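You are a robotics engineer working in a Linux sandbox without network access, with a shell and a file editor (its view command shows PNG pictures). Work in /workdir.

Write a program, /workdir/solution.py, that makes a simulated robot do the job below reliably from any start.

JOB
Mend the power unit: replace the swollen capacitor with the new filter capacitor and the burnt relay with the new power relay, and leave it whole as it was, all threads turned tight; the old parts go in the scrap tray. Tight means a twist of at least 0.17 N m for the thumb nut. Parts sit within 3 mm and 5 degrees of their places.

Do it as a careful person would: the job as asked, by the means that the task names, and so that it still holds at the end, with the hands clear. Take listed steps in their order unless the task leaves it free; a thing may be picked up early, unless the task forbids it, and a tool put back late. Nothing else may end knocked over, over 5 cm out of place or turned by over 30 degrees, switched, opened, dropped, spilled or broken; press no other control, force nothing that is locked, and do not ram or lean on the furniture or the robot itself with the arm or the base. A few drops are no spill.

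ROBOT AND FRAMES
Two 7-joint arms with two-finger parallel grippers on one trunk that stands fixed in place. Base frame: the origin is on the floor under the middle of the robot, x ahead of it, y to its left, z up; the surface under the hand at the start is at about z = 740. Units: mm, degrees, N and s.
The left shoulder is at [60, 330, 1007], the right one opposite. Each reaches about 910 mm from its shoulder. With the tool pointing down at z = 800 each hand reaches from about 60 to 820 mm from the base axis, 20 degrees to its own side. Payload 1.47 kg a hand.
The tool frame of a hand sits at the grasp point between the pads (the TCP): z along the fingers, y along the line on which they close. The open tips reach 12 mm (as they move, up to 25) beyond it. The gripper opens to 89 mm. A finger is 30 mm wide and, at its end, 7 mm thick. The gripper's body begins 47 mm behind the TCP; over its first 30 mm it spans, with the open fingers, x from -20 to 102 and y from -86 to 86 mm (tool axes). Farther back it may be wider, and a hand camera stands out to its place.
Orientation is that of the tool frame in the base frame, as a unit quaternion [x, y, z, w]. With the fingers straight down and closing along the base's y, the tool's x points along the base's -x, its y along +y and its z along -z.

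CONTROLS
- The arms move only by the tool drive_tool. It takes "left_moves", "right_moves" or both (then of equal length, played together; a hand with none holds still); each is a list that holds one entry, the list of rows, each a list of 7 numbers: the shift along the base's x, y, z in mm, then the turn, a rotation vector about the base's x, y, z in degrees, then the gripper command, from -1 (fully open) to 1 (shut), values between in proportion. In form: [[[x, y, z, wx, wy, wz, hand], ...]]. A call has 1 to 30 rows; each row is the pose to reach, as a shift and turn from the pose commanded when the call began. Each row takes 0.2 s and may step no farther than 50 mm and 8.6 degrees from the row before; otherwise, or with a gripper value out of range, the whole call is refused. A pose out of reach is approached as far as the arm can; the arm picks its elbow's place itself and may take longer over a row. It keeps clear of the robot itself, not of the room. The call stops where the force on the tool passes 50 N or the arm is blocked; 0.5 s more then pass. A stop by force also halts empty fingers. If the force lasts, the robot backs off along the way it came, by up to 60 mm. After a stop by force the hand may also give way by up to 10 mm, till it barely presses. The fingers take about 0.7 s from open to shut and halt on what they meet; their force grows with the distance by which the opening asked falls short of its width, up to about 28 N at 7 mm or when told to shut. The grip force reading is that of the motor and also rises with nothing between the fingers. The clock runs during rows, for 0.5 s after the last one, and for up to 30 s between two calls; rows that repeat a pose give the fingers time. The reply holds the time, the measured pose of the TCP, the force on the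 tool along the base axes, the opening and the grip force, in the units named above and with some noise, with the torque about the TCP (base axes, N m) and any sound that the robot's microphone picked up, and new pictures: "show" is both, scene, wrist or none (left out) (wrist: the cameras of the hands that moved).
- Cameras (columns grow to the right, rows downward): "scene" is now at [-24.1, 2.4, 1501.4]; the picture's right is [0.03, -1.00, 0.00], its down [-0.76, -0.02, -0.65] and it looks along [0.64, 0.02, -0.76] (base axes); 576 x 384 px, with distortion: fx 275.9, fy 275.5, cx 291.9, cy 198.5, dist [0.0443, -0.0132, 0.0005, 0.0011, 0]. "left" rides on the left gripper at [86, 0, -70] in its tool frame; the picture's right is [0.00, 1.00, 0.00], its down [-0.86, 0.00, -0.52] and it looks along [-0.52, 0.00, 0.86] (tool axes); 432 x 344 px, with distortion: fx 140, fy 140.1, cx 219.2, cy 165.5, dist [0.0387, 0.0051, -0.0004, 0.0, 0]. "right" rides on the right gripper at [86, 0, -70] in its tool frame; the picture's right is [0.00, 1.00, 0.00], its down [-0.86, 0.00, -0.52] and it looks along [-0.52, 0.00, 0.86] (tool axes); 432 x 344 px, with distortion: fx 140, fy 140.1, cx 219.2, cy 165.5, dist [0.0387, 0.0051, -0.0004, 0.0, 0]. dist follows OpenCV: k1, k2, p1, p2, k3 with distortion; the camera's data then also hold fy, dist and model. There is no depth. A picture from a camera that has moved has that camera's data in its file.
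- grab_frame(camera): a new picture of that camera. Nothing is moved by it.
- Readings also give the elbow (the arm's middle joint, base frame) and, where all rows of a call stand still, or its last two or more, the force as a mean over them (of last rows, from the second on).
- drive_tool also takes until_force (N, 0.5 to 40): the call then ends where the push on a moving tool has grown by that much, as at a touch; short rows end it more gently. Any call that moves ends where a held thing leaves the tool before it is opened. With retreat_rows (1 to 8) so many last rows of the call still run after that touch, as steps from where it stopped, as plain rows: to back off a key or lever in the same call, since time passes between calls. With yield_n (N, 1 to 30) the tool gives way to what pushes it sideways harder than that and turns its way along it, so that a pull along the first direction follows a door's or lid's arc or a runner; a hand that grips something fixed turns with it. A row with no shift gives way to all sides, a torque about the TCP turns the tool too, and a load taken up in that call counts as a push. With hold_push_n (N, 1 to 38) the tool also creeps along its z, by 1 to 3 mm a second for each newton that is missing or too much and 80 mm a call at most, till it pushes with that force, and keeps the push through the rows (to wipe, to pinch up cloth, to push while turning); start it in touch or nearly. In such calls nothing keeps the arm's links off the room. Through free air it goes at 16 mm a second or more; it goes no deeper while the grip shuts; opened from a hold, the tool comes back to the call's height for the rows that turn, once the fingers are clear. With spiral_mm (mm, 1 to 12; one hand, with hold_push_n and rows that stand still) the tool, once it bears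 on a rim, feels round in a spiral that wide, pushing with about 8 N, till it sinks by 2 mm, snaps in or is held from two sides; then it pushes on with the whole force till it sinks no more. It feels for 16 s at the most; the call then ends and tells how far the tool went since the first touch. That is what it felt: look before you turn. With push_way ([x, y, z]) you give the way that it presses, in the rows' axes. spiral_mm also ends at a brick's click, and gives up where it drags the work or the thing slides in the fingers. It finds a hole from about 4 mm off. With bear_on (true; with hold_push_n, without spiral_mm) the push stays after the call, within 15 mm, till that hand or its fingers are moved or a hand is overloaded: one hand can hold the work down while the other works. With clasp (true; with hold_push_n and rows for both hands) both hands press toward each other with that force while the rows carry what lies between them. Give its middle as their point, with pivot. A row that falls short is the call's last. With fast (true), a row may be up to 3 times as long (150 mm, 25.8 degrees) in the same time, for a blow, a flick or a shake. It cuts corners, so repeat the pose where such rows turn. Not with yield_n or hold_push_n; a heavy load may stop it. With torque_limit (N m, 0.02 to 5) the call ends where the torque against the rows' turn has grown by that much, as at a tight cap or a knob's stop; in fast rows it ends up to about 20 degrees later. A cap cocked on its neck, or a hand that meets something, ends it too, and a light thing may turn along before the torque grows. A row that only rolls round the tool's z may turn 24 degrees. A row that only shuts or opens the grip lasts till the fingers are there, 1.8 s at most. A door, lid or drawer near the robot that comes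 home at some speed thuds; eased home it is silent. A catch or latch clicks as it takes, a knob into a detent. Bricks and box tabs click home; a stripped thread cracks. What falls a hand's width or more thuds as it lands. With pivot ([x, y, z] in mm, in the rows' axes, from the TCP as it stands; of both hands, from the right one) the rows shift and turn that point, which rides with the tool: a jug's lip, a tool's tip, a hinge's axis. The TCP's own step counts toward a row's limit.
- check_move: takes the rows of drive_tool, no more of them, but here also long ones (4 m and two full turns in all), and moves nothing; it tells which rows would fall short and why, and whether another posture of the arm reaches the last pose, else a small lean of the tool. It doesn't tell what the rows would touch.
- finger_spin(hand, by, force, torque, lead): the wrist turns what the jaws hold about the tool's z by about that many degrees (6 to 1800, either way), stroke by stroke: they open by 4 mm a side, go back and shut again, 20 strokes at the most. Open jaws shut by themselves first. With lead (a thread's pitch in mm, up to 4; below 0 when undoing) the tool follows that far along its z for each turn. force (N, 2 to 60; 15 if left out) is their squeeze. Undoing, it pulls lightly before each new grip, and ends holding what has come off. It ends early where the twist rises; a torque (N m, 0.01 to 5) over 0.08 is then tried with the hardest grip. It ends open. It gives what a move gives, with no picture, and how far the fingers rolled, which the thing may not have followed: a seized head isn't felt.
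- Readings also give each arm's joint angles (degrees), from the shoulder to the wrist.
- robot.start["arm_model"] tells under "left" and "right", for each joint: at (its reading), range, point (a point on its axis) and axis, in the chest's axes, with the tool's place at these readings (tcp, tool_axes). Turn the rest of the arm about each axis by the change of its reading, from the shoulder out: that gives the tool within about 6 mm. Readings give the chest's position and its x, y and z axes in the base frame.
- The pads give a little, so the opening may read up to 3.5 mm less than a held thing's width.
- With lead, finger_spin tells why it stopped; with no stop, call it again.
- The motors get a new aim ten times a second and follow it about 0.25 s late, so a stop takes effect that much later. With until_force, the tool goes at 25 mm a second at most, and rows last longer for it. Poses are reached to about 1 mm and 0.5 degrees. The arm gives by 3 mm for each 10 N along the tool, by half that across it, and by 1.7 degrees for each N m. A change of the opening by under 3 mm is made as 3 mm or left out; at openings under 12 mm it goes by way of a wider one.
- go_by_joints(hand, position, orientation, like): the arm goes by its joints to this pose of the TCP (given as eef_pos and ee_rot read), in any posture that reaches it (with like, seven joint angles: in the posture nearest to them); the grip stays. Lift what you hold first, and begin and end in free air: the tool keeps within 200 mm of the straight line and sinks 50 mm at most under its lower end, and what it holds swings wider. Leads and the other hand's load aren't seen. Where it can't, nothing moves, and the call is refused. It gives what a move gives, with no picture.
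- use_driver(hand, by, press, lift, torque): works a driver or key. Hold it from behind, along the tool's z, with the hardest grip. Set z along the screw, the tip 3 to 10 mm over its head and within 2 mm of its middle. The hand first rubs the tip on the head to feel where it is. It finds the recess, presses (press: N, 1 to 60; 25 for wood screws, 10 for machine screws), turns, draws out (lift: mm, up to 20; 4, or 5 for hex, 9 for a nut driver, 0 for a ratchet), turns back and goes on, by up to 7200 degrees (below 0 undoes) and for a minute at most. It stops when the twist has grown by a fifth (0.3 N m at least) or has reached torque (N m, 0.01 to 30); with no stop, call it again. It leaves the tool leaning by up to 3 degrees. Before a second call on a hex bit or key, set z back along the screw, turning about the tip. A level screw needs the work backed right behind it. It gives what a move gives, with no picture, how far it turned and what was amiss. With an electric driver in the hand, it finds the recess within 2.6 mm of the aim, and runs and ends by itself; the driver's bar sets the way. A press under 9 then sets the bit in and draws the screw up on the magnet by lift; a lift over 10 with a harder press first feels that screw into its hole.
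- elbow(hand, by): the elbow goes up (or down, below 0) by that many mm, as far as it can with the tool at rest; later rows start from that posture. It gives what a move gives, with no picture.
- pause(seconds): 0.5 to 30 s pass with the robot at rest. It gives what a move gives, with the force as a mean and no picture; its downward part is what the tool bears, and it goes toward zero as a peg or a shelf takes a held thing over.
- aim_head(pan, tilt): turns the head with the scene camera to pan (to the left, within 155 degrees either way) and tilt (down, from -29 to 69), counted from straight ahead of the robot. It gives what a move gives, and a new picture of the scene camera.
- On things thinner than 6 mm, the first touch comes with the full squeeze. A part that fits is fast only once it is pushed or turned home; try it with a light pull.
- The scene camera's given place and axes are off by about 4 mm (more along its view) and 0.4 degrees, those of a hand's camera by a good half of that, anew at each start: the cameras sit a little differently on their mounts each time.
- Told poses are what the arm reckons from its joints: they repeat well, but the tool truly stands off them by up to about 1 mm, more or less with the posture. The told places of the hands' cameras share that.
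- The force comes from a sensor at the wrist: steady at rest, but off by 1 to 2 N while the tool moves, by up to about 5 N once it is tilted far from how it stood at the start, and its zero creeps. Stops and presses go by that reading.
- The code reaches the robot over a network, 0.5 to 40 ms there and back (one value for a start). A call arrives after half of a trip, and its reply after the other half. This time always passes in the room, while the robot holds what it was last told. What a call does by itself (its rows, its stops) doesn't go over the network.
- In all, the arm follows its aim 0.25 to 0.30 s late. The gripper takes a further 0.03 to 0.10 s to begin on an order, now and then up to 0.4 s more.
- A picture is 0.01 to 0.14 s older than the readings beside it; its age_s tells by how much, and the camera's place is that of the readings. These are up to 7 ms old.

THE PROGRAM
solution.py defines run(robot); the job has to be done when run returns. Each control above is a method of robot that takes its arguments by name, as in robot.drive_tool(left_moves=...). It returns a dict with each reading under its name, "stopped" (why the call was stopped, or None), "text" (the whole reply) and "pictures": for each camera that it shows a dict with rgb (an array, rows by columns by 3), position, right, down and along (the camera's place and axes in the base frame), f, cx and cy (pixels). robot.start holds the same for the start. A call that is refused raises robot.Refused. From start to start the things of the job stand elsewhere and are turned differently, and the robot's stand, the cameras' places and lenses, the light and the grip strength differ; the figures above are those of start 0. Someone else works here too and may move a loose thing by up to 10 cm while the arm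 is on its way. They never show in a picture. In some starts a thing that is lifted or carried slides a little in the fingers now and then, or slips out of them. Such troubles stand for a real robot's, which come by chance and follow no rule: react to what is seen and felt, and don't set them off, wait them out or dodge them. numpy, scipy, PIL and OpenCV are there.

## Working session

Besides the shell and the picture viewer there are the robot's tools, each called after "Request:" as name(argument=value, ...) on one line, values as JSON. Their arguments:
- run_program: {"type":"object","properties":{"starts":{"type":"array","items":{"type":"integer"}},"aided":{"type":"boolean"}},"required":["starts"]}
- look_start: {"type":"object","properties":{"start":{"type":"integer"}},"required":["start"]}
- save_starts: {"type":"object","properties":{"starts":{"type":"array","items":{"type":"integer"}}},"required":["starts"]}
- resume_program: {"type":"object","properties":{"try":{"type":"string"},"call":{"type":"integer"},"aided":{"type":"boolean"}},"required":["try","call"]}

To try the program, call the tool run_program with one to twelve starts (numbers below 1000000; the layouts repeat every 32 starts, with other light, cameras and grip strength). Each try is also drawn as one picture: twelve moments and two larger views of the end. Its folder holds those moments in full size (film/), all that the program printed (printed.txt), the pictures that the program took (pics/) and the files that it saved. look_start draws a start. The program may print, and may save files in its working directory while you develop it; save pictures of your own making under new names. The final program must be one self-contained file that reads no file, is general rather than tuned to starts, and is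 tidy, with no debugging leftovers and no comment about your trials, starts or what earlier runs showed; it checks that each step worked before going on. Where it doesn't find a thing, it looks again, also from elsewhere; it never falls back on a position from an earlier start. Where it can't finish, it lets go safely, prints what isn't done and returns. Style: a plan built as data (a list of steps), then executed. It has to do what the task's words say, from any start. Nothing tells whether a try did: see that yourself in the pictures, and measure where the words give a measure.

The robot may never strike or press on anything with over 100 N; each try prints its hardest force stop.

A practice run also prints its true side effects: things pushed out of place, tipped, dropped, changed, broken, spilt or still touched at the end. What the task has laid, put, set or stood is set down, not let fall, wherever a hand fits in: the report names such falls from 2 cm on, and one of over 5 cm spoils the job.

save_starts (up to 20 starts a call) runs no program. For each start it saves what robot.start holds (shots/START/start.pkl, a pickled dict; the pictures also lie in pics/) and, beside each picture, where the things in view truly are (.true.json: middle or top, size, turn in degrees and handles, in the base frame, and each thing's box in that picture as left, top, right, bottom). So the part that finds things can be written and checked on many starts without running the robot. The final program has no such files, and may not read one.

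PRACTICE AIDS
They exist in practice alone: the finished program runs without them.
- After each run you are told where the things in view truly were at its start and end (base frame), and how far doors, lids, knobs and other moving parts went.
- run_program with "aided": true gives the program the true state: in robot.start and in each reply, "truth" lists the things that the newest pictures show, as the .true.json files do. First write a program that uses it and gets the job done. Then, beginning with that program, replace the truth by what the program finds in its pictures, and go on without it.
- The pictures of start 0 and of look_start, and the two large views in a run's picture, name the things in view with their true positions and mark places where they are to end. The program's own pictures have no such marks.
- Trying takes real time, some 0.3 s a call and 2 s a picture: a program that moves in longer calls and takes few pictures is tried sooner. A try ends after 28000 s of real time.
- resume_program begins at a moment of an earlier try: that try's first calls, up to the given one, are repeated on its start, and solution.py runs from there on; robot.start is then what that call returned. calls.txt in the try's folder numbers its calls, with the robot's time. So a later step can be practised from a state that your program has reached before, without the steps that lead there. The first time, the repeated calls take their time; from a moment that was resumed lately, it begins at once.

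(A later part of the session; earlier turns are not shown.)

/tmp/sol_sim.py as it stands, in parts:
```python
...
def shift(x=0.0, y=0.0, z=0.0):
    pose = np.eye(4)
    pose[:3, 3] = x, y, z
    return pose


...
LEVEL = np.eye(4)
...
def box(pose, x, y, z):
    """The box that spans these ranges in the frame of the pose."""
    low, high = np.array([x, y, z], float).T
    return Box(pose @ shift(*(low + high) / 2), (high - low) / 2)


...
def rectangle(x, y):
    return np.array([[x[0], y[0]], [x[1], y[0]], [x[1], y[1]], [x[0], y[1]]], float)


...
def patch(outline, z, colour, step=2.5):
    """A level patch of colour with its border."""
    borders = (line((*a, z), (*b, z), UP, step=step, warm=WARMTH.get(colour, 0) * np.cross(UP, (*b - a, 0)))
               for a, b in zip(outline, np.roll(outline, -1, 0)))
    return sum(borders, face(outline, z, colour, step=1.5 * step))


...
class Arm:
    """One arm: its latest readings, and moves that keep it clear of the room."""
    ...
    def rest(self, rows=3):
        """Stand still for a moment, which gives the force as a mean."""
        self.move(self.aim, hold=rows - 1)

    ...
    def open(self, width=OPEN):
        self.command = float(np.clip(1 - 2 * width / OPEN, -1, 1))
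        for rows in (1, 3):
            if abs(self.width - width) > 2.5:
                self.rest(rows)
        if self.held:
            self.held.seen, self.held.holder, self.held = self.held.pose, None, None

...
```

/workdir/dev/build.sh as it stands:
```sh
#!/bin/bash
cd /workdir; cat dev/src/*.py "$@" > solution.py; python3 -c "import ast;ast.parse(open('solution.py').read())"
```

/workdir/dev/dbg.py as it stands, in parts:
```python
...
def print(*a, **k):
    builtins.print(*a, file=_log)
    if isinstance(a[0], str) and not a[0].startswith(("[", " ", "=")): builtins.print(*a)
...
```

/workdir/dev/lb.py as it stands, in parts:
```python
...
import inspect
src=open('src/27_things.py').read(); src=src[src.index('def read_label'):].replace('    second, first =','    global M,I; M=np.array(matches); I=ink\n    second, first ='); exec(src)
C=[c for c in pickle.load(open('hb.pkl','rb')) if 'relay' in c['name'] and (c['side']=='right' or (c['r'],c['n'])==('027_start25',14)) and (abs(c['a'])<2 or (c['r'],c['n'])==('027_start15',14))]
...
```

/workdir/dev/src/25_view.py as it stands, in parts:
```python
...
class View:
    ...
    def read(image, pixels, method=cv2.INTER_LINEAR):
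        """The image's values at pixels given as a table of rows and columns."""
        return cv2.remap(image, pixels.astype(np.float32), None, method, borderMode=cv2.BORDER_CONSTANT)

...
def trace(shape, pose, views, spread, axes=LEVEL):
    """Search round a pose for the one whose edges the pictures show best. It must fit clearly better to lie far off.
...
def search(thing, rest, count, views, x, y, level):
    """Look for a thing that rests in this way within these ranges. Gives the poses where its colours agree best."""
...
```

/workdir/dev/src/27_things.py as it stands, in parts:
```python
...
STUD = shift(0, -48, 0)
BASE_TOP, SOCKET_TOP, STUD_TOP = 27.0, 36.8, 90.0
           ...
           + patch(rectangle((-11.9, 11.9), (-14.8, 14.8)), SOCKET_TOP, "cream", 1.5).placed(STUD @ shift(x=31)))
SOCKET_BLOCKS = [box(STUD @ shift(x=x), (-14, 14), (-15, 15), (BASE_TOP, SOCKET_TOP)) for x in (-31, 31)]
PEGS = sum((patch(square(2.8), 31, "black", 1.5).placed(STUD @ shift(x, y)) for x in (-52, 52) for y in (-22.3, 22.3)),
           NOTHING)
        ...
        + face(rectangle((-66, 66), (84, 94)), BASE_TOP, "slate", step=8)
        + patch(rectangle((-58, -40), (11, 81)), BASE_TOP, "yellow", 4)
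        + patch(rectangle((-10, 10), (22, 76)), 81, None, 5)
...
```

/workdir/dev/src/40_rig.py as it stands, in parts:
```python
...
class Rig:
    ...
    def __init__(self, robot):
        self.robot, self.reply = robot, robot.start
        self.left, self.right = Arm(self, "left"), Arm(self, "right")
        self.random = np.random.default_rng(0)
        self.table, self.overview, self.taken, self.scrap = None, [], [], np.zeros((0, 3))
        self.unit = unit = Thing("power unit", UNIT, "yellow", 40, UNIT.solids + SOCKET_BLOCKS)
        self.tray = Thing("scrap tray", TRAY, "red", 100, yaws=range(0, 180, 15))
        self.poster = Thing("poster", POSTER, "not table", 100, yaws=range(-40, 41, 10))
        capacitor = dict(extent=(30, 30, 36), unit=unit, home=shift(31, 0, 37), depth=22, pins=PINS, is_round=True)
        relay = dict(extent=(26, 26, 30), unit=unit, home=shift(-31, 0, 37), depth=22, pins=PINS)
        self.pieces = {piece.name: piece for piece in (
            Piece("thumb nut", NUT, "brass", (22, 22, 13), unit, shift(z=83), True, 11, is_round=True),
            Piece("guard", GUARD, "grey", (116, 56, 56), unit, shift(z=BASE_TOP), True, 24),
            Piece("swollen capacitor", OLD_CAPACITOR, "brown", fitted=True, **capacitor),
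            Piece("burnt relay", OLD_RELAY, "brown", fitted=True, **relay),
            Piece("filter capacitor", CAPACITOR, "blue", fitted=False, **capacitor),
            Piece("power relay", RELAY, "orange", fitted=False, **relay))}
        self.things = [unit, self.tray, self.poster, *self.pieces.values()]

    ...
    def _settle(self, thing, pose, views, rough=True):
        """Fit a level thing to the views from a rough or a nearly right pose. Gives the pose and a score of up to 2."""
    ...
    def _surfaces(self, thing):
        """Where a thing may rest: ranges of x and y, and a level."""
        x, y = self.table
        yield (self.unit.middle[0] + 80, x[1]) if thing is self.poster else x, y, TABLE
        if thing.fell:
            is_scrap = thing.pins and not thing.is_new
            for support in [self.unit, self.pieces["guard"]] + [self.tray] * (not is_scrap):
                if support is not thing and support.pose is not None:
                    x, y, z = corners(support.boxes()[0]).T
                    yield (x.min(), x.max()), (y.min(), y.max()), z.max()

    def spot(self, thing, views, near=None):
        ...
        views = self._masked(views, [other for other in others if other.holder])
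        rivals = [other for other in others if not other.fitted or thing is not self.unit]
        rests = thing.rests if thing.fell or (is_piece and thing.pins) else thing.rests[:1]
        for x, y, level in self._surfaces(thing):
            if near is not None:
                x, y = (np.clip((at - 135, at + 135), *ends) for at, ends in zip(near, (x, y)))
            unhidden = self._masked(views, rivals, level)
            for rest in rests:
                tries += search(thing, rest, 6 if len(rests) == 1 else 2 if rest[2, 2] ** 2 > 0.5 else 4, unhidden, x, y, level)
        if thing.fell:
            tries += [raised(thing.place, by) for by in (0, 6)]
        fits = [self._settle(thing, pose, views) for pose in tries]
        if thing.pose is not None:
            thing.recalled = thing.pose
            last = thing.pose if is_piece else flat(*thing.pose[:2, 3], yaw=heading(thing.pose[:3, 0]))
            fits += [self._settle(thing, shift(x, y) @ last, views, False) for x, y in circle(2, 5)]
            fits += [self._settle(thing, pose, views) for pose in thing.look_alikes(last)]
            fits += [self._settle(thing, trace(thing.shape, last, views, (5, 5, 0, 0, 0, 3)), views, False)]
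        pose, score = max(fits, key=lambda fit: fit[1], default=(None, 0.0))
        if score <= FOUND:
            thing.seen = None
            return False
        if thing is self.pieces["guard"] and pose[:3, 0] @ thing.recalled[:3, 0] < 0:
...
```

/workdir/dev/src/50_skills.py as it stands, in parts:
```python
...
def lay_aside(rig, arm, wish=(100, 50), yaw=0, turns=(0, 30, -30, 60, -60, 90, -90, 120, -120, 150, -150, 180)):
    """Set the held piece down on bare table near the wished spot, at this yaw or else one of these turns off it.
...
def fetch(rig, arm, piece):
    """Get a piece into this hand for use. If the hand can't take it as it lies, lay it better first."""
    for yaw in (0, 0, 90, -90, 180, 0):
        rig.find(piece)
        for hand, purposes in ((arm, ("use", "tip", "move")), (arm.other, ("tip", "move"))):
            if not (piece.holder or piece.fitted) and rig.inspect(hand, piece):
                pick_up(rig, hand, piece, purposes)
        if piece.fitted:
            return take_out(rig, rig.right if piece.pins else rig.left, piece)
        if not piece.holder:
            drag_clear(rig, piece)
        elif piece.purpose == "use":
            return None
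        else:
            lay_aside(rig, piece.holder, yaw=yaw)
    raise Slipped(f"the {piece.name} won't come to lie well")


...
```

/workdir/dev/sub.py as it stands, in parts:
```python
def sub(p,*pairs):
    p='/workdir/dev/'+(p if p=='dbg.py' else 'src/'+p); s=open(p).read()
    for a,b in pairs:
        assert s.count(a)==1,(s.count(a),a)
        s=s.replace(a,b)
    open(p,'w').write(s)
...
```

```bash
cd /workdir/dev; cat nb.py; cat fake.py; cat sub.py; cat /tmp/r3.txt | cut -c1-170 | tail -20
```

```text
# nut hypothesis bench
import os; os.environ["OMP_NUM_THREADS"]=os.environ["OPENBLAS_NUM_THREADS"]="1"
from fake import *
import show
cases=[('032_',n) for n in range(4,21) if n!=10]+[('031_start10',n) for n in (30,31,32,33,34)]+[('031_start9',n) for n in (33,34)]+[('030_',n) for n in (29,30)]
ims=[]
for r,n in cases:
    g,v,d=rig_at(r,n,int(rundir(r).split('start')[-1])); t=d['truth']['thumb nut']; nut=g.pieces['thumb nut']; nut.fell=True; nut.fitted=False; nut.seen=None
    fits=[]; st=g._settle
    def s2(*a,**k): f=st(*a,**k); fits.append(f); return f
    g._settle=s2
    g.spot(nut,[v],np.array(t['centre'],float)); g.spot(nut,[v],np.array(t['centre'],float))
    def good(p): 
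        tilt=np.degrees(np.arccos(np.clip(p[2,2],-1,1)))
        return abs(tilt-t['tilt'])<30 and (t['tilt']!=90 or p[1,2]<0)
    ok=max([s for p,s in fits if good(p)],default=0); bad=max([s for p,s in fits if not good(p)],default=0)
    print(r,n,t['tilt'],"%.2f %.2f"%(ok,bad),"" if ok>bad+.05 else "<<<", nut.middle-t['centre'])
    ims.append(draw(v,[(NUT,nut.pose)],40,5,text=str(n)))
sheet(ims,7)
from show import *
class FR:
    class Refused(Exception): pass
def rig_at(r,n,s):
    v,d=load(r,n); R=FR(); R.start=dict(start(s%32)); g=Rig(R); g.table=d['table']
    for t in g.things:
        pose,fitted,holder=d['state'][t.name]; t.seen=pose; t.fitted=fitted
        if holder: a=getattr(g,holder); t.holder=a; a.held=t; t.grip=inv(d['tool'] if holder==d['side'] else d['other'])@pose
    if 'reply' in d: g.reply=d['reply']; g.left.aim=g.left.pose; g.right.aim=g.right.pose
    for a in (g.left,g.right): a.mounts=[(d['mount'],1)]*6
    return g,v,d
def why(arm,*poses,width=None):
    f=arm.chain.postures(poses[0],arm.joints); way=[p for a,b in zip(poses,poses[1:]) for p in poses_between(a,b,25,10)]
    P=arm.chain.follow(f,[poses[0]]+way); room=arm.rig.room(); hand=arm.balls(width)
    for q in P[::4]:
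        m,r=arm.chain.balls(q,hand); r=r+arm.LINK_MARGIN*(np.arange(len(r))<10); G=np.array([(distance_to([b],m)-r).min(0) for b in room]); k=np.unravel_index(G.argmin(),G.shape)
        print(np.round(q[-1]),'play %.0f gap %.0f box %d ball %d'%(arm.chain.play(q).min(),G.min(),k[0],k[1]))
def restore(g,st):
    g.table=st['table']; g.scrap=st['scrap']; g.taken=[Box(*b) for b in st['taken']]
    for t in g.things:
        t.seen,t.fitted,h,t.grip=st['things'][t.name]
        if h: t.holder=getattr(g,h); t.holder.held=t
    for a in(g.left,g.right): a.aim,a.command,a.mounts=st['arms'][a.side]
def rig_from(r,name):
    st=pickle.load(open(f'{rundir(r)}/{name}.pkl','rb')); s=int(rundir(r).split('start')[-1]); R=FR(); R.start=dict(start(s%32)); g=Rig(R); g.reply=st['reply']; restore(g,st)
    g.overview=[load(r,n)[0] for n in st['overview']]; return g
def sub(p,*pairs):
    p='/workdir/dev/'+(p if p=='dbg.py' else 'src/'+p); s=open(p).read()
    for a,b in pairs:
        assert s.count(a)==1,(s.count(a),a)
        s=s.replace(a,b)
    open(p,'w').write(s)
def between(p,a,b,new):
    p='/workdir/dev/'+(p if p=='dbg.py' else 'src/'+p); s=open(p).read(); i=s.index(a); j=s.index(b,i) if b else len(s)
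    open(p,'w').write(s[:i]+new+s[j:])
8 10 1 ok | 160 calls 19s | DROP thumb nut h78 -> rel [  28. -162.] up [-0.  0. -1.]; laid thumb nut:tip [-140.  170.]; REACH screw the thumb nut ti leftx2; laid thumb nu
10 1 0 ok | 347 calls 24s | DROP thumb nut h96 -> rel [ -78. -332.] up [-0.  0. -1.]; laid filter ca:move [-140.  170.] |  
10 1 1 ok | 347 calls 22s | DROP thumb nut h22 -> rel [-138.  -96.] up [0. 0. 1.]; laid filter ca:move [-140.  170.] |  
10 2 0 ok | 331 calls 21s | DROP guard h93 -> rel [ -68. -220.] up [0. 0. 1.]; laid filter ca:move [-140.  170.] |  
10 2 1 ok | 368 calls 30s | DROP guard h29 -> rel [ -64. -155.] up [-1.  0.  0.]; laid filter ca:move [-140.  170.]; laid guard:move [-140.   35.]; laid guard:tip [-140. 
10 4 0 ok | 172 calls 15s | DROP swollen capacitor h36 -> rel [104. -68.] up [-1.  1.  0.]; drag swollen capacitor; laid swollen c:move [-140.  185.]x2; laid swollen c:mo
10 4 1 FAIL 6 attempts went wrong | 725 calls 84s | DROP swollen capacitor h57 -> rel [110. -69.] up [0. 0. 1.]; drag swollen capacitorx6; laid swollen c:move [-140.  170
10 5 0 ok | 183 calls 13s | laid filter ca:move [-140.  170.]; DROP filter capacitor h85 -> rel [135.  61.] up [0. 0. 1.]; laid filter ca:tip [-140.  185.] |  
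10 5 1 ok | 117 calls 8s | laid filter ca:move [-140.  170.]; DROP filter capacitor h35 -> rel [-68. 141.] up [1. 0. 0.] |  
10 7 0 ok | 48 calls 3s | DROP burnt relay h45 -> rel [  75. -161.] up [1. 0. 0.] |  
10 7 1 ok | 61 calls 4s | DROP burnt relay h41 -> rel [  35. -130.] up [-0.  0. -1.] |  
10 8 0 ok | 137 calls 9s | DROP power relay h49 -> rel [-121.   20.] up [1. 0. 0.] |  
10 8 1 ok | 96 calls 8s | DROP power relay h24 -> rel [-143.   50.] up [ 0. -1.  0.] |  
10 9 0 ok | 57 calls 7s | DROP guard h36 -> rel [ -70. -158.] up [0. 0. 1.] |  
10 9 1 ok | 107 calls 14s | DROP guard h108 -> rel [ -34. -130.] up [ 0. -1.  0.]; laid guard:tip [-140.   35.]x2 |  
10 10 0 ok | 126 calls 15s | DROP thumb nut h78 -> rel [ -33. -106.] up [-0.  0. -1.]; laid thumb nut:move [-140.   35.]; laid thumb nut:tip [-140.   35.]x2 |  
10 10 1 ok | 114 calls 8s | DROP thumb nut h33 -> rel [  -1. -123.] up [-0.  0. -1.]; laid thumb nut:tip [-140.  155.]; laid thumb nut:tip [-155.   65.] | the left arm ha
12 1 0 ok | 293 calls 19s | DROP thumb nut h24 -> rel [-96. -15.] up [ 0. -1.  0.] |  
12 1 1 ok | 293 calls 18s | DROP thumb nut h74 -> rel [-81.  21.] up [ 0. -1.  0.] |  
12 2 0 ok | 302 calls 19s | DROP guard h66 -> rel [ -68. -149.] up [0. 0. 1.] |  {('take the guard off', 'left', 'guard', 'withdraw'): -7}
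```

```bash
cd /workdir/dev; cat sim.py rec.py simall.sh recall.sh x3.py
```

```text
"""Offline kinematic sim: vision = truth, contacts stubbed. usage: sim.py starts [drop chance] [seed] [v]"""
import os; os.environ["OMP_NUM_THREADS"]=os.environ["OPENBLAS_NUM_THREADS"]="1"
import sys, glob, pickle, json, time, traceback
exec(compile("".join(open(f).read() for f in sorted(glob.glob('/workdir/dev/src/*.py'))), "sol", "exec"))
open('/tmp/sol_sim.py','w').write("".join(open(f).read() for f in sorted(glob.glob('/workdir/dev/src/*.py'))))
np.set_printoptions(precision=0, suppress=True, linewidth=200)
LAY=pickle.load(open('/workdir/dev/layouts.pkl','rb'))
V=False
class Dummy:
    def __init__(s,sim,tool): s.sim,s.tool=sim,tool
    def shows(s,name,pts):
        pts=np.array(pts,float); pts[...,2]=TABLE+3
        return np.where(distance_to(s.sim.holder,pts)>3,1.0,-1.0)
class Sim:
    class Refused(Exception): pass
    def __init__(s,n,chance,seed):
        s.start=pickle.load(open(f'/workdir/shots/{n}/start.pkl','rb')); s.n=n; s.chance=chance; s.rnd=np.random.default_rng([n,seed])
        s.ch={a:Chain(s.start,a) for a in("left","right")}; s.q={a:np.array(s.start[a+"_joint angles"]) for a in s.ch}; s.w={a:88.7 for a in s.ch}
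        s.t=0; s.calls=0; s.events=[]; s.hits={}; s.carry=[]; s.where=""
        T={t['name']:t for f in glob.glob(f'/workdir/shots/{n}/pics/*.true.json') for t in json.load(open(f))['things']}
        h=T.get('spares holder'); s.holder=[box(flat(*h['centre'][:2],yaw=h['yaw']),(-36,36),(-62,62),(0,5))] if h else []
        if n==25: LAY[n,'poster']=flat(832,-30,yaw=6)
        if n==10: LAY[n,'poster']=flat(850,60)
        for k,nm,z,h in (('cap','filter capacitor',755,14),('relay','power relay',753,11)):
            t=T[nm]; yaw=t['yaw']
            if k=='cap' and abs(wrap(heading(-LAY[n,k][:3,2])-yaw))>40: yaw=heading(-LAY[n,k][:3,2])
            LAY[n,k]=flat(*t['centre'][:2],z,yaw)@turn(y=-90)@shift(z=-h)
        u=T['power unit']['centre'] if 'power unit' in T else LAY[n,'unit'][:3,3]; tr=T.get('scrap tray')
        s.world={"power unit":flat(*u[:2]),"scrap tray":flat(*tr['centre'][:2],yaw=tr['yaw']) if tr else LAY[n,'tray'],"poster":LAY[n,'poster'],"filter capacitor":LAY[n,'cap'],"power relay":LAY[n,'relay']}
        s.intray=set(); s.counted=set(); s.lost=set()
        for a in s.ch:
            p=shift(*s.start[a+"_eef_pos"]); p[:3,:3]=Rot.from_quat(s.start[a+"_ee_rot"]).as_matrix()
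            s.q[a]=s.ch[a].follow(s.q[a],[p]*3)[0,-1]
    def reply(s,stopped=None):
        r=dict(stopped=stopped,time_s=s.t); s.calls+=1
        for a in s.ch:
            p=s.ch[a].forward(s.q[a])[0][0]
            r.update({a+"_eef_pos":p[:3,3],a+"_ee_rot":Rot.from_matrix(p[:3,:3]).as_quat(),a+"_joint angles":s.q[a],a+"_width":s.w[a],a+"_force":np.zeros(3),a+"_ft_torque":np.zeros(3),a+"_gripper_force":0})
        return r
    def true(s,t): return t.pose if t.holder or t.fitted else s.world.get(t.name)
    def passed(s,a,path):
        arm=getattr(s.rig,a); g=s.rig
        if not g.table: return
        hand=arm.balls(); m,r=arm.chain.balls(path,hand)
        B={"table":[box(LEVEL,*g.table,(600,TABLE))],"room":g.room()[1:],"holder":s.holder}
        for t in g.things:
            p=s.true(t)
            if p is not None and not t.holder and t.name not in s.intray|s.lost: B[t.name]=[Box(p@b,h) for b,h in t.bounds]
        fr=sys._getframe(); names=[]
        while fr: names.append(fr.f_code.co_name); fr=fr.f_back
        if "travel" in names or "withdraw" in names:
            for k,b in B.items():
                gap=(distance_to(b,m)-r).min()
                if gap<1: key=(s.where,a,k,"travel" if "travel" in names else "withdraw"); s.hits[key]=min(s.hits.get(key,9),round(gap))
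        if arm.held and len(path)>1:
            tools=arm.chain.forward(path)[0]; mid=(tools@arm.held.grip@arm.held.bounds[0].pose)[:,:3,3]
            d=np.linalg.norm(np.diff(mid,axis=0),axis=1)
            s.carry+=[(arm.held.name,x,p[2]-TABLE,g.inland(p)) for x,p in zip(d,mid[1:])]
            if "travel" in names and s.rnd.random()<s.chance*d.sum()/300 and not s.dropped.get(a):
                s.drop(a,arm.held,mid[s.rnd.choice(len(d),p=d/d.sum())+1])
    dropped={}
    def drop(s,a,piece,mid):
        g=s.rig; high=max(mid[2]-TABLE-piece.width/2,3); s.w[a]=0
        others=[Box(s.true(t)@b,h) for t in g.things if t is not piece and not t.holder and s.true(t) is not None and t.name not in s.intray|s.lost for b,h in t.bounds]
        way=turn(z=s.rnd.uniform(0,360))[:3,0]*high*(0.3 if piece.name=="guard" else 0.9)*s.rnd.exponential()
        rest=piece.rests[s.rnd.choice(len(piece.rests),p=[.15,.2,.65] if piece.pins else [.45,.35,.2] if piece.is_round else [.7,.05,.15,.1])]
        if piece.pins and abs(rest[2,2])<.5: rest=rest@turn(z=s.rnd.uniform(0,360) if piece.is_round else 90*s.rnd.integers(4))
        pose=turn(z=s.rnd.uniform(0,360))@rest; pose=shift(*-carry(pose,piece.bounds[0].pose[:3,3])[:2])@pose
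        pts=np.array(list(itertools.product(*[np.linspace(-h,h,5) for h in piece.bounds[0].half])))
        if piece.is_round: pts[:,:2]*=np.minimum(1,piece.width/2/np.maximum(np.linalg.norm(pts[:,:2],axis=1,keepdims=True),1e-6))
        pts=carry(pose@piece.bounds[0].pose,pts)
        def free(xy): return distance_to(others,pts+(*xy,TABLE)).min()>0
        xy=mid[:2].copy()
        while not free(xy): xy+=unit_vector(xy-g.unit.middle[:2]+s.rnd.normal(size=2))*2
        for _ in range(int(np.linalg.norm(way)/2)):
            if free(xy+2*unit_vector(way[:2])): xy+=2*unit_vector(way[:2])
        s.world[piece.name]=shift(*xy,TABLE)@pose
        if g.inland(xy)<0: s.lost.add(piece.name)
        s.events.append(f"DROP {piece.name} h{high:.0f} -> rel {xy-g.unit.middle[:2]} up {rest[2,:3]}"+" FLOOR"*(piece.name in s.lost))
        if V: print("   ",s.events[-1])
    def drive_tool(s,left_moves=None,right_moves=None,**o):
        a="left" if left_moves else "right"; rows=np.array((left_moves or right_moves)[0]); arm=getattr(s.rig,a); aim=arm.aim; poses=[]
        st=np.diff(np.vstack([np.zeros(7),rows]),axis=0)
        assert len(rows)<=30 and np.linalg.norm(st[:,:3],axis=1).max()<50, "row too long"
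        for r in rows:
            p=turn(*r[3:6])@aim; p[:3,3]=aim[:3,3]+r[:3]; poses.append(p)
        for p,q in zip([aim]+poses,poses): assert np.linalg.norm(rotvec(q@inv(p)))<8.6,"turn too long"
        path=s.ch[a].follow(s.q[a],[x for p,q in zip([aim]+poses,poses) for x in poses_between(p,q,12,4)])[0]; s.t+=0.2*len(rows)+0.5
        if s.ch[a].play(path).min()<=0:
            s.events.append(f"REACH {s.where} {a}"); return s.reply("out of reach")
        s.passed(a,np.vstack([s.q[a],path])); s.q[a]=path[-1]; w=(1-rows[-1,6])*OPEN/2
        if w<1:
            if s.w[a]>1 or not arm.held:
                tip=carry(poses[-1],(0,0,12)); w=0
                for t in s.rig.pieces.values():
                    p=s.true(t)
                    if p is not None and t.name not in s.intray|s.lost and (t is arm.held or (not arm.held and distance_to([Box(p@t.bounds[0].pose,t.bounds[0].half)],tip)<16 and not(t.fitted and t.name=="guard" and s.rig.pieces["thumb nut"].fitted) and not (t.pins and t.fitted and s.rig.pieces["guard"].fitted))): w=t.width
            else: w=0
        s.w[a]=w
        return s.reply()
    def go_by_joints(s,hand,position,orientation,like):
        p=shift(*position); p[:3,:3]=Rot.from_quat(orientation).as_matrix()
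        q=s.ch[hand].follow(np.array(like),[p]*3)[0,-1]
        if s.ch[hand].play(q)<=0: raise s.Refused()
        s.t+=1+np.abs(q-s.q[hand]).max()/40; s.passed(hand,np.linspace(s.q[hand],q,6)); s.q[hand]=q; return s.reply()
    def finger_spin(s,hand,**o): s.t+=60; return s.reply("come off twist")
def _look(a): a.rig.robot.t+=1; a.rig.robot.calls+=2; a.rig.robot.looks+=1; return Dummy(a.rig.robot,a.pose)
Arm.look=_look
def _spot(g,t,views,near=None):
    s=g.robot
    if t.pose is not None: t.recalled=t.pose
    t.seen=None if t.name in s.intray|s.lost else s.world.get(t.name)
    return t.seen is not None
Rig.spot=_spot; trace=lambda shape,pose,*a,**k:pose; Rig.refine_by_sockets=lambda g,v:None
def read_key(g,part,views):
    if len(views)==1 and (not part.is_round or g.robot.rnd.random()<.6): return False
    part.grip=part.grip@turn(z=g.robot.rnd.uniform(0,360) if part.is_round else 90*g.robot.rnd.integers(4)); return True
_open=Arm.open
def _open2(a,*x):
    p=a.held; _open(a,*x); s=a.rig.robot
    if p:
        s.world[p.name]=p.seen
        if p.pins and not p.is_new and distance_to([box(s.world["scrap tray"],(-65,65),(-50,50),(0,60))],p.middle)<0: s.intray.add(p.name)
Arm.open=_open2
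def _feel(a,goal,force=4,step=5):
    n=sys._getframe(1).f_code.co_name; left={"set_down":16,"drag_clear":10}.get(n,0)
    a._check(a.move(raised(goal,left),step=step)); return left
Arm.feel=_feel
_dc=drag_clear
def drag_clear(g,piece):
    s=g.robot; s.events.append("drag "+piece.name); mv=Arm.move
    def mv2(a,*goals,**o):
        if "hold_push_n" in o: s.world[piece.name]=shift(*(goals[-1]-a.aim)[:2,3]*.8)@s.world[piece.name]
        return mv(a,*goals,**o)
    Arm.move=mv2
    try: _dc(g,piece)
    finally: Arm.move=mv
def tray_has_gained(g,arm):
    s=g.robot
    if not g.inspect(arm,g.tray,150): raise Slipped("the scrap tray is out of reach")
    new=s.intray-s.counted; s.counted|=new
    for n in new: g.scrap=np.vstack([g.scrap,carry(inv(g.tray.pose),s.world[n][:3,3])+grid((-14,15),(-14,15),0,3).reshape(-1,3)])
    return bool(new)
def plug(g,part):
    se=Seating(g,part); a=part.holder
    w=20 if part.is_round else 7
    for o in((0,0,-w),(0,0,w),(0,0,0)): a.go(se.tool(8,o))
    a.go(se.tool(0)); se.let_go()
def cover(g,guard):
    se=Seating(g,guard); guard.holder.go(se.tool(0)); se.let_go()
def thread_on_stud(se,step): se.arm.go(se.tool(5))
def tighten(arm,nut): arm.open(nut.width+16)
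_la=lay_aside
def lay_aside(g,arm,*a,**k):
    p=arm.held; _la(g,arm,*a,**k)
    if V or not a: g.robot.events.append(f"laid {p.name[:9]}:{p.purpose} {p.middle[:2]-g.unit.middle[:2]}")
_op=offer
def offer(g,part,*a,**k):
    t=g.left.aim; _op(g,part,*a,**k)
    if t is not g.left.aim: g.robot.events.append(f"offer{'' if not k else '2'} {part.middle-g.on_table(0,0)}")
_co=carry_out
def carry_out(g,step):
    s=g.robot; s.where=step.what[:22]; t=time.process_time()
    try: _co(g,step)
    finally:
        if V: print("==",step.what,s.calls,"%.0fs cpu %.1f"%(s.t,time.process_time()-t))
_init=Rig.__init__
def _init2(g,robot): robot.rig=g; _init(g,robot)
Rig.__init__=_init2
_rt=Arm._route
def _rt2(a,*x):
    r=_rt(a,*x)
    if r and a.held: a.rig.robot.events.append(f"HIGHROUTE {a.rig.robot.where} {a.side}")
    return r
Arm._route=_rt2
def one(n,chance=0,seed=0):
    s=Sim(n,chance,seed); s.looks=0; t=time.process_time()
    print(f"--- start {n} seed {seed}")
    try: run(s)
    except Exception: print(traceback.format_exc()[-900:])
    C=np.array([c[1:] for c in s.carry]+[(.1,50,100)]); risk=C[:,0]@np.exp(-C[:,2]/np.maximum(C[:,1]-12,3)/1.0)/300 if len(C) else 0
    print(f"   calls {s.calls} looks {s.looks} t {s.t:.0f} cpu {time.process_time()-t:.0f} carried {C[:,0].sum():.0f} mean h {C[:,0]@C[:,1]/C[:,0].sum():.0f} max h {C[:,1].max():.0f} least inland {C[:,2].min():.0f} risk {risk:.2f}")
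    print("  ","; ".join(s.events)); 
    if s.hits: print("   HITS",s.hits)
    return s
if __name__=="__main__":
    V="v" in sys.argv; args=[a for a in sys.argv[1:] if a!="v"]
    for n in eval(args[0]): one(n,*(eval(a) for a in args[1:])); sys.stdout.flush()
"""One forced drop per run. usage: rec.py layouts steps seeds [v]"""
import sys,io,contextlib
src=open('/workdir/dev/sim.py').read().split('if __name__')[0]
src=src.replace('if "travel" in names and s.rnd.random()<s.chance*d.sum()/300 and not s.dropped.get(a):\n                s.drop(a,arm.held,mid[s.rnd.choice(len(d),p=d/d.sum())+1])',
 'if "travel" in names:\n                s.gone+=d.sum()\n                if s.at is not None and s.gone>s.at: k=min(np.searchsorted(s.gone-d.sum()+np.cumsum(d),s.at),len(d)-1); s.at=None; s.drop(a,arm.held,mid[k+1])')
exec(src)
Sim.at=None; Sim.gone=0
def nominal(n):
    s=Sim(n,0,0); s.looks=0; s.start={k:v for k,v in s.start.items()}; g=Rig(s); out=[]
    for st in PLAN[:-1]:
        s.gone=0; c=copy.deepcopy(g,{id(s.start):s.start,**{id(x):x for x in (CAPACITOR,RELAY,UNIT,NUT,GUARD,TRAY,POSTER,OLD_RELAY,OLD_CAPACITOR)}}); carry_out(g,st); out.append((c,s.gone))
    return out
def trial(states,n,k,seed):
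    c,length=states[k]; g=copy.deepcopy(c,{id(c.robot.start):c.robot.start}); s=g.robot; s.rnd=np.random.default_rng([n,k,seed]); s.gone=0; s.at=length*s.rnd.uniform(); s.events=[]; s.hits={}; c0=s.calls; t=time.process_time()
    buf=io.StringIO(); res="ok"
    with contextlib.redirect_stdout(sys.stdout if V else buf):
        try:
            for st in PLAN[k:] if k<3 else PLAN[k:k+1]: carry_out(g,st)
        except Failed as e: res=f"FAIL {e}"
        except Exception: res="FAIL "+traceback.format_exc()[-600:]
    if s.lost: res="floor"
    msgs=[l.partition(": ")[2] for l in buf.getvalue().splitlines() if "slipped out" not in l]
    ev=[f"{e}x{m}" if m>1 else e for e,m in((e,len(list(x))) for e,x in itertools.groupby(e for e in s.events if not e.startswith("offer")))]
    print(f"{n} {k} {seed} {res} | {s.calls-c0} calls {time.process_time()-t:.0f}s | {'; '.join(ev)[:260]} | {'; '.join(dict.fromkeys(msgs))[:160]}",s.hits or "",flush=True)
    return g
if __name__=="__main__":
    V="v" in sys.argv; v=V
    for n in eval(sys.argv[1]):
        V=False; states=nominal(n); V=v
        for k in eval(sys.argv[2]):
            for seed in eval(sys.argv[3]): trial(states,n,k,seed)
#!/bin/bash
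# usage: simall.sh "listA" "listB" [chance seed]
cd /workdir; timeout 570 python3 dev/sim.py "$1" $3 $4 > /tmp/s1.txt 2>&1 & timeout 570 python3 dev/sim.py "$2" $3 $4 > /tmp/s2.txt 2>&1; wait
cat /tmp/s1.txt /tmp/s2.txt | grep -v "is mended" | uniq | sed "s/('find the unit, the tra', 'left', 'room', 'travel'): -\?[0-9]//; s/  */ /g" | grep -v "HITS {}" | tr '\n' ' ' | sed 's/--- /\n/g' | cut -c1-${W:-420}
#!/bin/bash
cd /workdir; timeout 570 python3 dev/rec.py "$1" "$3" "$4" > /tmp/r1.txt 2>&1 & timeout 570 python3 dev/rec.py "$2" "$3" "$4" > /tmp/r2.txt 2>&1; wait
cat /tmp/r1.txt /tmp/r2.txt | sed 's/filter capacitor/cap/g; s/filter ca/cap/g; s/swollen capacitor/oldcap/g; s/  */ /g' > /tmp/r.txt; cut -d' ' -f4 /tmp/r.txt | sort | uniq -c | tr '\n' ' '; echo; grep "FAIL\|{" /tmp/r.txt | cut -c1-${W:-300}

def around(rig, piece, dist=50):
    c = piece.middle
    for yaws in ((0,), (90,), (-90,), (180,)):
        v = rig.look_at(rig.left, c, dist, yaws)
        if v:
            try: rig.measure(piece, v)
            except Slipped as e: print("   ", e); piece.seen = piece.recalled
def tip_once(rig, piece, goal):
    tl = piece.tips_left
    piece.tips_left = lambda top: float(np.round(1 - top @ np.array(goal), 0))
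    for _ in range(3):
        try:
            rig.find(piece); rig.inspect(rig.left, piece); pick_up(rig, rig.left, piece, ("tip",))
            lay_aside(rig, rig.left, yaw=90 * (goal[2] < 0)); break
        except Slipped as e: print("   ", e); withdraw(rig.left)
    del piece.tips_left; piece.fell = True
def _run(robot):
    rig = resumed(robot, "031_start15/step02.pkl"); nut = rig.pieces["thumb nut"]
    nut.fell = True; around(rig, nut)
    tip_once(rig, nut, (0, 0, -1)); around(rig, nut)
    tip_once(rig, nut, (0, 0, -1)); around(rig, nut)
    carry_out(rig, PLAN[10]._replace(action=fetch))
```

```bash
cd /workdir/dev; pkill -f rec.py; time python3 nb.py; cat show.py
```

```text
032_ 4 0 1.57 1.27  [-1.47 -0.26  1.37]
032_ 5 0 1.58 1.32  [-0.04 -1.55  1.29]
032_ 6 0 1.54 1.27  [-0.42  1.29  1.32]
032_ 7 0 1.49 1.25  [ 0.69 -0.29  0.72]
032_ 8 0 1.62 1.48  [ 0.1  -0.44  0.7 ]
032_ 9 0 1.74 1.37  [-1.15 -0.14  0.83]
032_ 11 90 1.09 1.14 <<< [-1.09 -1.88  0.56]
032_ 12 90 1.68 1.29  [-0.06 -0.35  0.88]
032_ 13 90 1.56 1.45  [-0.2   0.88  0.89]
032_ 14 90 1.51 1.30  [-1.23  0.03  0.28]
032_ 15 90 1.64 1.70 <<< [91.78 -3.77 29.27]
032_ 16 90 1.46 1.28  [0.01 0.08 0.18]
032_ 17 180 1.52 1.35  [-1.85  0.46  1.46]
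032_ 18 180 1.53 1.39  [-0.5  -0.97  1.15]
032_ 19 180 1.53 1.39  [-0.45  0.75  1.04]
032_ 20 180 1.38 1.24  [0.23 0.27 0.86]
031_start10 30 0 1.74 1.53  [-0.33  0.97  0.67]
031_start10 31 0 1.75 1.42  [-0.48  0.77  0.39]
031_start10 32 0 1.59 1.48  [0.73 0.62 0.52]
031_start10 33 0 1.71 1.56  [0.1  0.42 0.78]
031_start10 34 0 1.72 1.39  [ 0.43 -0.21  0.88]
031_start9 33 0 1.64 1.47  [-0.14 -0.16  0.77]
031_start9 34 0 1.69 1.30  [-0.7  -0.08  0.7 ]
030_ 29 0 1.75 1.58  [-1.59 -0.59  0.85]
030_ 30 0 1.74 1.43  [-1.66 -0.34  0.95]
# usage: show.py run n[:size] ...   draws saved views with the fits made in them
from vis import *
SH={'power_u':UNIT,'scrap_t':TRAY,'poster':POSTER,'thumb_n':NUT,'guard':GUARD,'swollen':OLD_CAPACITOR,'burnt_r':OLD_RELAY,'filter_':CAPACITOR,'power_r':RELAY}
def rundir(r): return glob.glob(f'/workdir/runs/{r}*')[0]
def load(r,n):
    d=pickle.load(open(f'{rundir(r)}/v{n:03d}.pkl','rb')); return View(d['pic'],d['tool'],d['w'],d['mount']).without_hand(),d
if __name__=='__main__':
    ims=[]; r=None
    for a in sys.argv[1:]:
        if '_' in a: r=a; continue
        p=a.split(':'); n=int(p[0]); v,d=load(r,n)
        items=[(SH[f.split('/')[-1][5:-4]],pickle.load(open(f,'rb'))[1]) for f in sorted(glob.glob(f'{rundir(r)}/f{n:03d}_*'))]
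        items=[i for i in items if i[1] is not None]; items.sort(key=lambda i:len(i[0].edges) if i[0] is not UNIT else 1e5)
        if len(p)>1:
            size=int(p[1]); c=(float(p[2]),float(p[3])) if len(p)>2 else None if items else (216,180)
            ims.append(draw(v,items,size,400/size,centre=c,text=f'{r} {n}'))
        else: ims.append(draw(v,items,(432,344),1.25,centre=(216,172),text=f'{r} {n}'))
    sheet(ims,3 if any(':' not in a and '_' not in a for a in sys.argv[1:]) else 4)
real	0m46.170s
user	0m44.851s
sys	0m1.381s
```

```bash
cd /workdir/dev; cp -r src src_v7; cat > /tmp/e.py <<'E'
from sub import *
sub('27_things.py',
("SOCKET_BLOCKS = [box(STUD @ shift(x=x), (-14, 14), (-15, 15), (BASE_TOP, SOCKET_TOP)) for x in (-31, 31)]\n",
 "LABEL = (-58, -40), (11, 81)\nFITTINGS = [box(STUD @ shift(x=x), (-14, 14), (-15, 15), (BASE_TOP, SOCKET_TOP)) for x in (-31, 31)]\nFITTINGS.append(box(LEVEL, *LABEL, (BASE_TOP, BASE_TOP + 1.5)))\n"),
("patch(rectangle((-58, -40), (11, 81)), BASE_TOP","patch(rectangle(*LABEL), BASE_TOP"))
sub('40_rig.py',("UNIT.solids + SOCKET_BLOCKS","UNIT.solids + FITTINGS"),
("""                tries += search(thing, rest, 6 if len(rests) == 1 else 2 if rest[2, 2] ** 2 > 0.5 else 4, unhidden, x, y, level)
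""","""                count = 6 if len(rests) == 1 else 2 if abs(rest[2, 2]) > 0.7 else 4
                tries += search(thing, rest, count, unhidden, x, y, level)
"""),
("""        if thing.pose is not None:
            thing.recalled = thing.pose
""","""        if thing.fell:
            best = sorted(fits, key=lambda fit: -fit[1])[:5]
            fits += [self._settle(thing, trace(thing.shape, pose, views, (3, 3, 0, 0, 0, 15)), views, False)
                     for pose, _ in best]
        if thing.pose is not None:
            thing.recalled = thing.pose
"""))
E
python3 /tmp/e.py 2>&1 || PYTHONPATH=. python3 /tmp/e.py; grep -n "SOCKET_BLOCKS" src/*.py *.py | head; head -20 vis.py; time python3 nb.py
```

```text
Traceback (most recent call last):
  File "/tmp/e.py", line 1, in <module>
    from sub import *
ModuleNotFoundError: No module named 'sub'
# dev helpers: load the program's source and draw fits
import sys,glob,pickle,numpy as np,cv2
sys.path.insert(0,'/workdir/dev')
from truth import *
for f in sorted(glob.glob('/workdir/dev/src/*.py')): exec(compile(open(f).read(),f,'exec'))
np.set_printoptions(precision=2,suppress=True,linewidth=200)
def tool_of(st,side):
    T=shift(*st[side+'_eef_pos']); T[:3,:3]=Rot.from_quat(st[side+'_ee_rot']).as_matrix(); return T
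def start_view(s,side,mount=None):
    st=start(s); return View(st['pictures'][side],tool_of(st,side),st[side+'_width'],NOMINAL_MOUNT if mount is None else mount)
def draw(view,items,size=70,sc=5,centre=None,text='',gamma=0.8,mask=False,image=None):
    """items: (shape,pose[,colour])"""
    c=view.pixels(carry(items[0][1],items[0][0].middle)) if centre is None else np.array(centre,float)
    w,h=(size,size) if np.isscalar(size) else size
    o=np.round(c-[w/2,h/2])
    M=np.array([[sc,0,-o[0]*sc+(sc-1)/2],[0,sc,-o[1]*sc+(sc-1)/2]])
    src=view.rgb if image is None else image
    if mask: src=src*(0.6+0.4*view.clear[...,None])+0.25*(1-view.clear[...,None])*[0,1,0]
    im=cv2.warpAffine((np.clip(src*0.8,0,1)**gamma*255).astype('u1'),M,(int(w*sc),int(h*sc)),flags=cv2.INTER_CUBIC)
    for it in items:
032_ 4 0 1.57 1.27  [-1.47 -0.26  1.37]
032_ 5 0 1.58 1.32  [-0.04 -1.55  1.29]
032_ 6 0 1.53 1.26  [-0.42  1.3   1.3 ]
032_ 7 0 1.51 1.27  [ 0.69 -0.29  0.74]
032_ 8 0 1.62 1.48  [ 0.03 -0.52  0.71]
032_ 9 0 1.74 1.37  [-1.15 -0.14  0.83]
032_ 11 90 1.48 1.26  [ 0.39 -0.39  0.17]
032_ 12 90 1.68 1.29  [-0.06 -0.35  0.88]
032_ 13 90 1.56 1.45  [-0.19  0.91  0.92]
032_ 14 90 1.61 1.19  [ 0.4  -0.14  0.24]
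032_ 15 90 1.64 1.21  [0.18 0.07 0.4 ]
032_ 16 90 1.47 1.29  [0.09 0.06 0.16]
032_ 17 180 1.52 1.35  [-1.85  0.46  1.46]
032_ 18 180 1.53 1.39  [-0.56 -1.57  1.99]
032_ 19 180 1.52 1.39  [-0.47  1.22  1.73]
032_ 20 180 1.39 1.25  [0.17 0.21 0.68]
031_start10 30 0 1.74 1.54  [-0.33  0.97  0.67]
031_start10 31 0 1.75 1.39  [-0.49  0.78  0.41]
031_start10 32 0 1.59 1.48  [0.73 0.62 0.52]
031_start10 33 0 1.71 1.57  [0.1  0.42 0.78]
031_start10 34 0 1.72 1.40  [ 0.43 -0.21  0.88]
031_start9 33 0 1.64 1.47  [-0.14 -0.16  0.77]
031_start9 34 0 1.69 1.30  [-0.7  -0.08  0.7 ]
030_ 29 0 1.75 1.58  [-1.59 -0.59  0.85]
030_ 30 0 1.74 1.43  [-1.66 -0.34  0.95]
real	0m42.563s
user	0m40.859s
sys	0m1.467s
```

```bash
cd /workdir/dev; cat > /tmp/e.py <<'E'
from sub import *
sub('50_skills.py',("            lay_aside(rig, piece.holder, yaw=yaw)\n","            lay_aside(rig, piece.holder, (100, 50 if arm is rig.left else -250), yaw)\n"))
s=open('sim.py').read()
s=s.replace('s=g.robot; s.events.append("drag "+piece.name); mv=Arm.move','s=g.robot; s.events.append("drag "+piece.name); mv=Arm.move\n    if V: print("   drag from",piece.middle-g.unit.middle)').replace("if V or not a: g.robot","if V or not k: g.robot")
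open('sim.py','w').write(s)
E
PYTHONPATH=. python3 /tmp/e.py; time python3 rec.py "[10]" "[4]" "[1]" v
```

```text
    DROP swollen capacitor h57 -> rel [110. -69.] up [0. 0. 1.]
put the swollen capacitor in the scrap tray: the swollen capacitor slipped out of the right hand
   drag from [110. -69.  11.]
   drag from [130. -49.  11.]
   drag from [130. -20.  11.]
   drag from [130.   9.  11.]
   drag from [130.  37.  11.]
   drag from [130.  66.  11.]
put the swollen capacitor in the scrap tray: the swollen capacitor won't come to lie well
== put the swollen capacitor in the scrap tray 349 611s cpu 24.4
10 4 1 ok | 284 calls 24s | DROP swollen capacitor h57 -> rel [110. -69.] up [0. 0. 1.]; drag swollen capacitorx6; laid swollen c:move [-140.  -10.] |  
real	0m41.607s
user	0m41.363s
sys	0m0.175s
```

```bash
cd /workdir; dev/build.sh dev/dbg.py
```

```text
(no output)
```

Request:
run_program(starts=[112,123,121])

```text
start 112: the program ran to its end; ended at 811 s after 362 calls; force stops 0; side effects: none; picture: runs/033_start112/film.png
truly, at the start (base frame, mm): vented guard middle [665.0, 32.0, 795.0], turned -90.0 degrees; filter capacitor middle [526.0, 148.0, 755.0], turned -153.0 degrees; power relay middle [626.0, 234.0, 756.0], turned -82.0 degrees; thumb nut middle [665.0, 32.0, 829.0], turned -90.0 degrees; psu scrap top [577.0, -110.0, 744.0], turned 16.0 degrees; scrap tray middle [577.0, -110.0, 751.0], turned 16.0 degrees; power unit middle [665.0, 80.0, 785.0], turned -90.0 degrees; spares holder middle [675.0, 287.0, 747.0], turned -82.0 degrees; microfibre cloth middle [623.0, -512.0, 853.0], its own corners [[530.0, -414.0, 853.0], [524.0, -600.0, 853.0], [710.0, -607.0, 853.0], [716.0, -421.0, 853.0]], 100% lying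 open
truly, at the end (base frame, mm): vented guard middle [663.0, 31.0, 795.0], turned -91.0 degrees; power relay middle [632.0, 32.0, 788.0], turned -91.0 degrees; thumb nut middle [663.0, 31.0, 829.0], turned -116.0 degrees; swollen capacitor middle [599.0, -134.0, 759.0], turned 107.0 degrees; burnt relay middle [546.0, -126.0, 763.0], turned -74.0 degrees; psu scrap top [578.0, -109.0, 744.0], turned 16.0 degrees; microfibre cloth middle [623.0, -512.0, 853.0], its own corners [[530.0, -414.0, 853.0], [524.0, -600.0, 853.0], [710.0, -607.0, 853.0], [716.0, -421.0, 853.0]], 100% lying open; scrap tray middle [578.0, -109.0, 751.0], turned 16.0 degrees; spares holder middle [675.0, 287.0, 747.0], turned -82.0 degrees; power unit middle [664.0, 79.0, 785.0], turned -91.0 degrees
The power unit is mended.

start 123: the program ran to its end; ended at 3755 s after 527 calls; force stops 0; side effects: none; picture: runs/033_start123/film.png
truly, at the start (base frame, mm): vented guard middle [615.0, 32.0, 795.0], turned -90.0 degrees; filter capacitor middle [731.0, 74.0, 755.0], turned -150.0 degrees; power relay middle [600.0, 275.0, 758.0], turned -56.0 degrees; thumb nut middle [615.0, 32.0, 829.0], turned -90.0 degrees; burnt relay middle [584.0, 32.0, 788.0], turned -90.0 degrees; psu scrap top [538.0, -91.0, 744.0], turned 2.0 degrees; scrap tray middle [538.0, -91.0, 751.0], turned 2.0 degrees; spares holder middle [585.0, 304.0, 747.0], turned -86.0 degrees; power unit middle [615.0, 80.0, 785.0], turned -90.0 degrees; microfibre cloth middle [573.0, -512.0, 853.0], its own corners [[480.0, -415.0, 853.0], [474.0, -600.0, 853.0], [660.0, -607.0, 853.0], [666.0, -422.0, 853.0]], 100% lying open
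truly, at the end (base frame, mm): vented guard middle [610.0, 29.0, 795.0], turned -92.0 degrees; power relay middle [580.0, 31.0, 788.0], turned -92.0 degrees; thumb nut middle [610.0, 30.0, 829.0], turned -79.0 degrees; swollen capacitor middle [575.0, -104.0, 759.0], turned -90.0 degrees; burnt relay middle [504.0, -91.0, 763.0], turned -88.0 degrees; psu scrap top [538.0, -91.0, 744.0], turned 2.0 degrees; microfibre cloth middle [573.0, -512.0, 853.0], its own corners [[480.0, -415.0, 853.0], [474.0, -600.0, 853.0], [660.0, -607.0, 853.0], [666.0, -422.0, 853.0]], 100% lying open; spares holder middle [585.0, 304.0, 747.0], turned -86.0 degrees; scrap tray middle [538.0, -91.0, 751.0], turned 2.0 degrees; power unit middle [612.0, 78.0, 785.0], turned -92.0 degrees
screw the thumb nut tight: the thumb nut doesn't come tight
screw the thumb nut tight: the thumb nut doesn't come off
screw the thumb nut tight: the thumb nut doesn't come off
screw the thumb nut tight: the thumb nut doesn't come off
screw the thumb nut tight: the thumb nut doesn't come off
The power unit is mended.

start 121: the program ran to its end; ended at 883 s after 366 calls; force stops 0; side effects: none; picture: runs/033_start121/film.png
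truly, at the start (base frame, mm): vented guard middle [665.0, 32.0, 795.0], turned -90.0 degrees; filter capacitor middle [546.0, 287.0, 755.0], turned -155.0 degrees; power relay middle [818.0, 235.0, 753.0], turned 27.0 degrees; thumb nut middle [665.0, 32.0, 829.0], turned -90.0 degrees; burnt relay middle [634.0, 32.0, 788.0], turned -90.0 degrees; psu scrap top [643.0, -137.0, 744.0], turned -36.0 degrees; spares holder middle [655.0, 275.0, 747.0], turned -90.0 degrees; power unit middle [665.0, 80.0, 785.0], turned -90.0 degrees
truly, at the end (base frame, mm): vented guard middle [663.0, 30.0, 795.0], turned -91.0 degrees; power relay middle [632.0, 31.0, 788.0], turned -91.0 degrees; thumb nut middle [662.0, 30.0, 829.0], turned -144.0 degrees; swollen capacitor middle [666.0, -154.0, 759.0], turned -126.0 degrees; burnt relay middle [614.0, -116.0, 763.0], turned -126.0 degrees; psu scrap top [644.0, -137.0, 744.0], turned -36.0 degrees; microfibre cloth middle [623.0, -512.0, 853.0], its own corners [[530.0, -415.0, 853.0], [524.0, -600.0, 853.0], [710.0, -607.0, 853.0], [716.0, -422.0, 853.0]], 100% lying open; spares holder middle [655.0, 275.0, 747.0], turned -90.0 degrees; scrap tray middle [644.0, -137.0, 751.0], turned -36.0 degrees; power unit middle [663.0, 78.0, 785.0], turned -91.0 degrees
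The power unit is mended.
```

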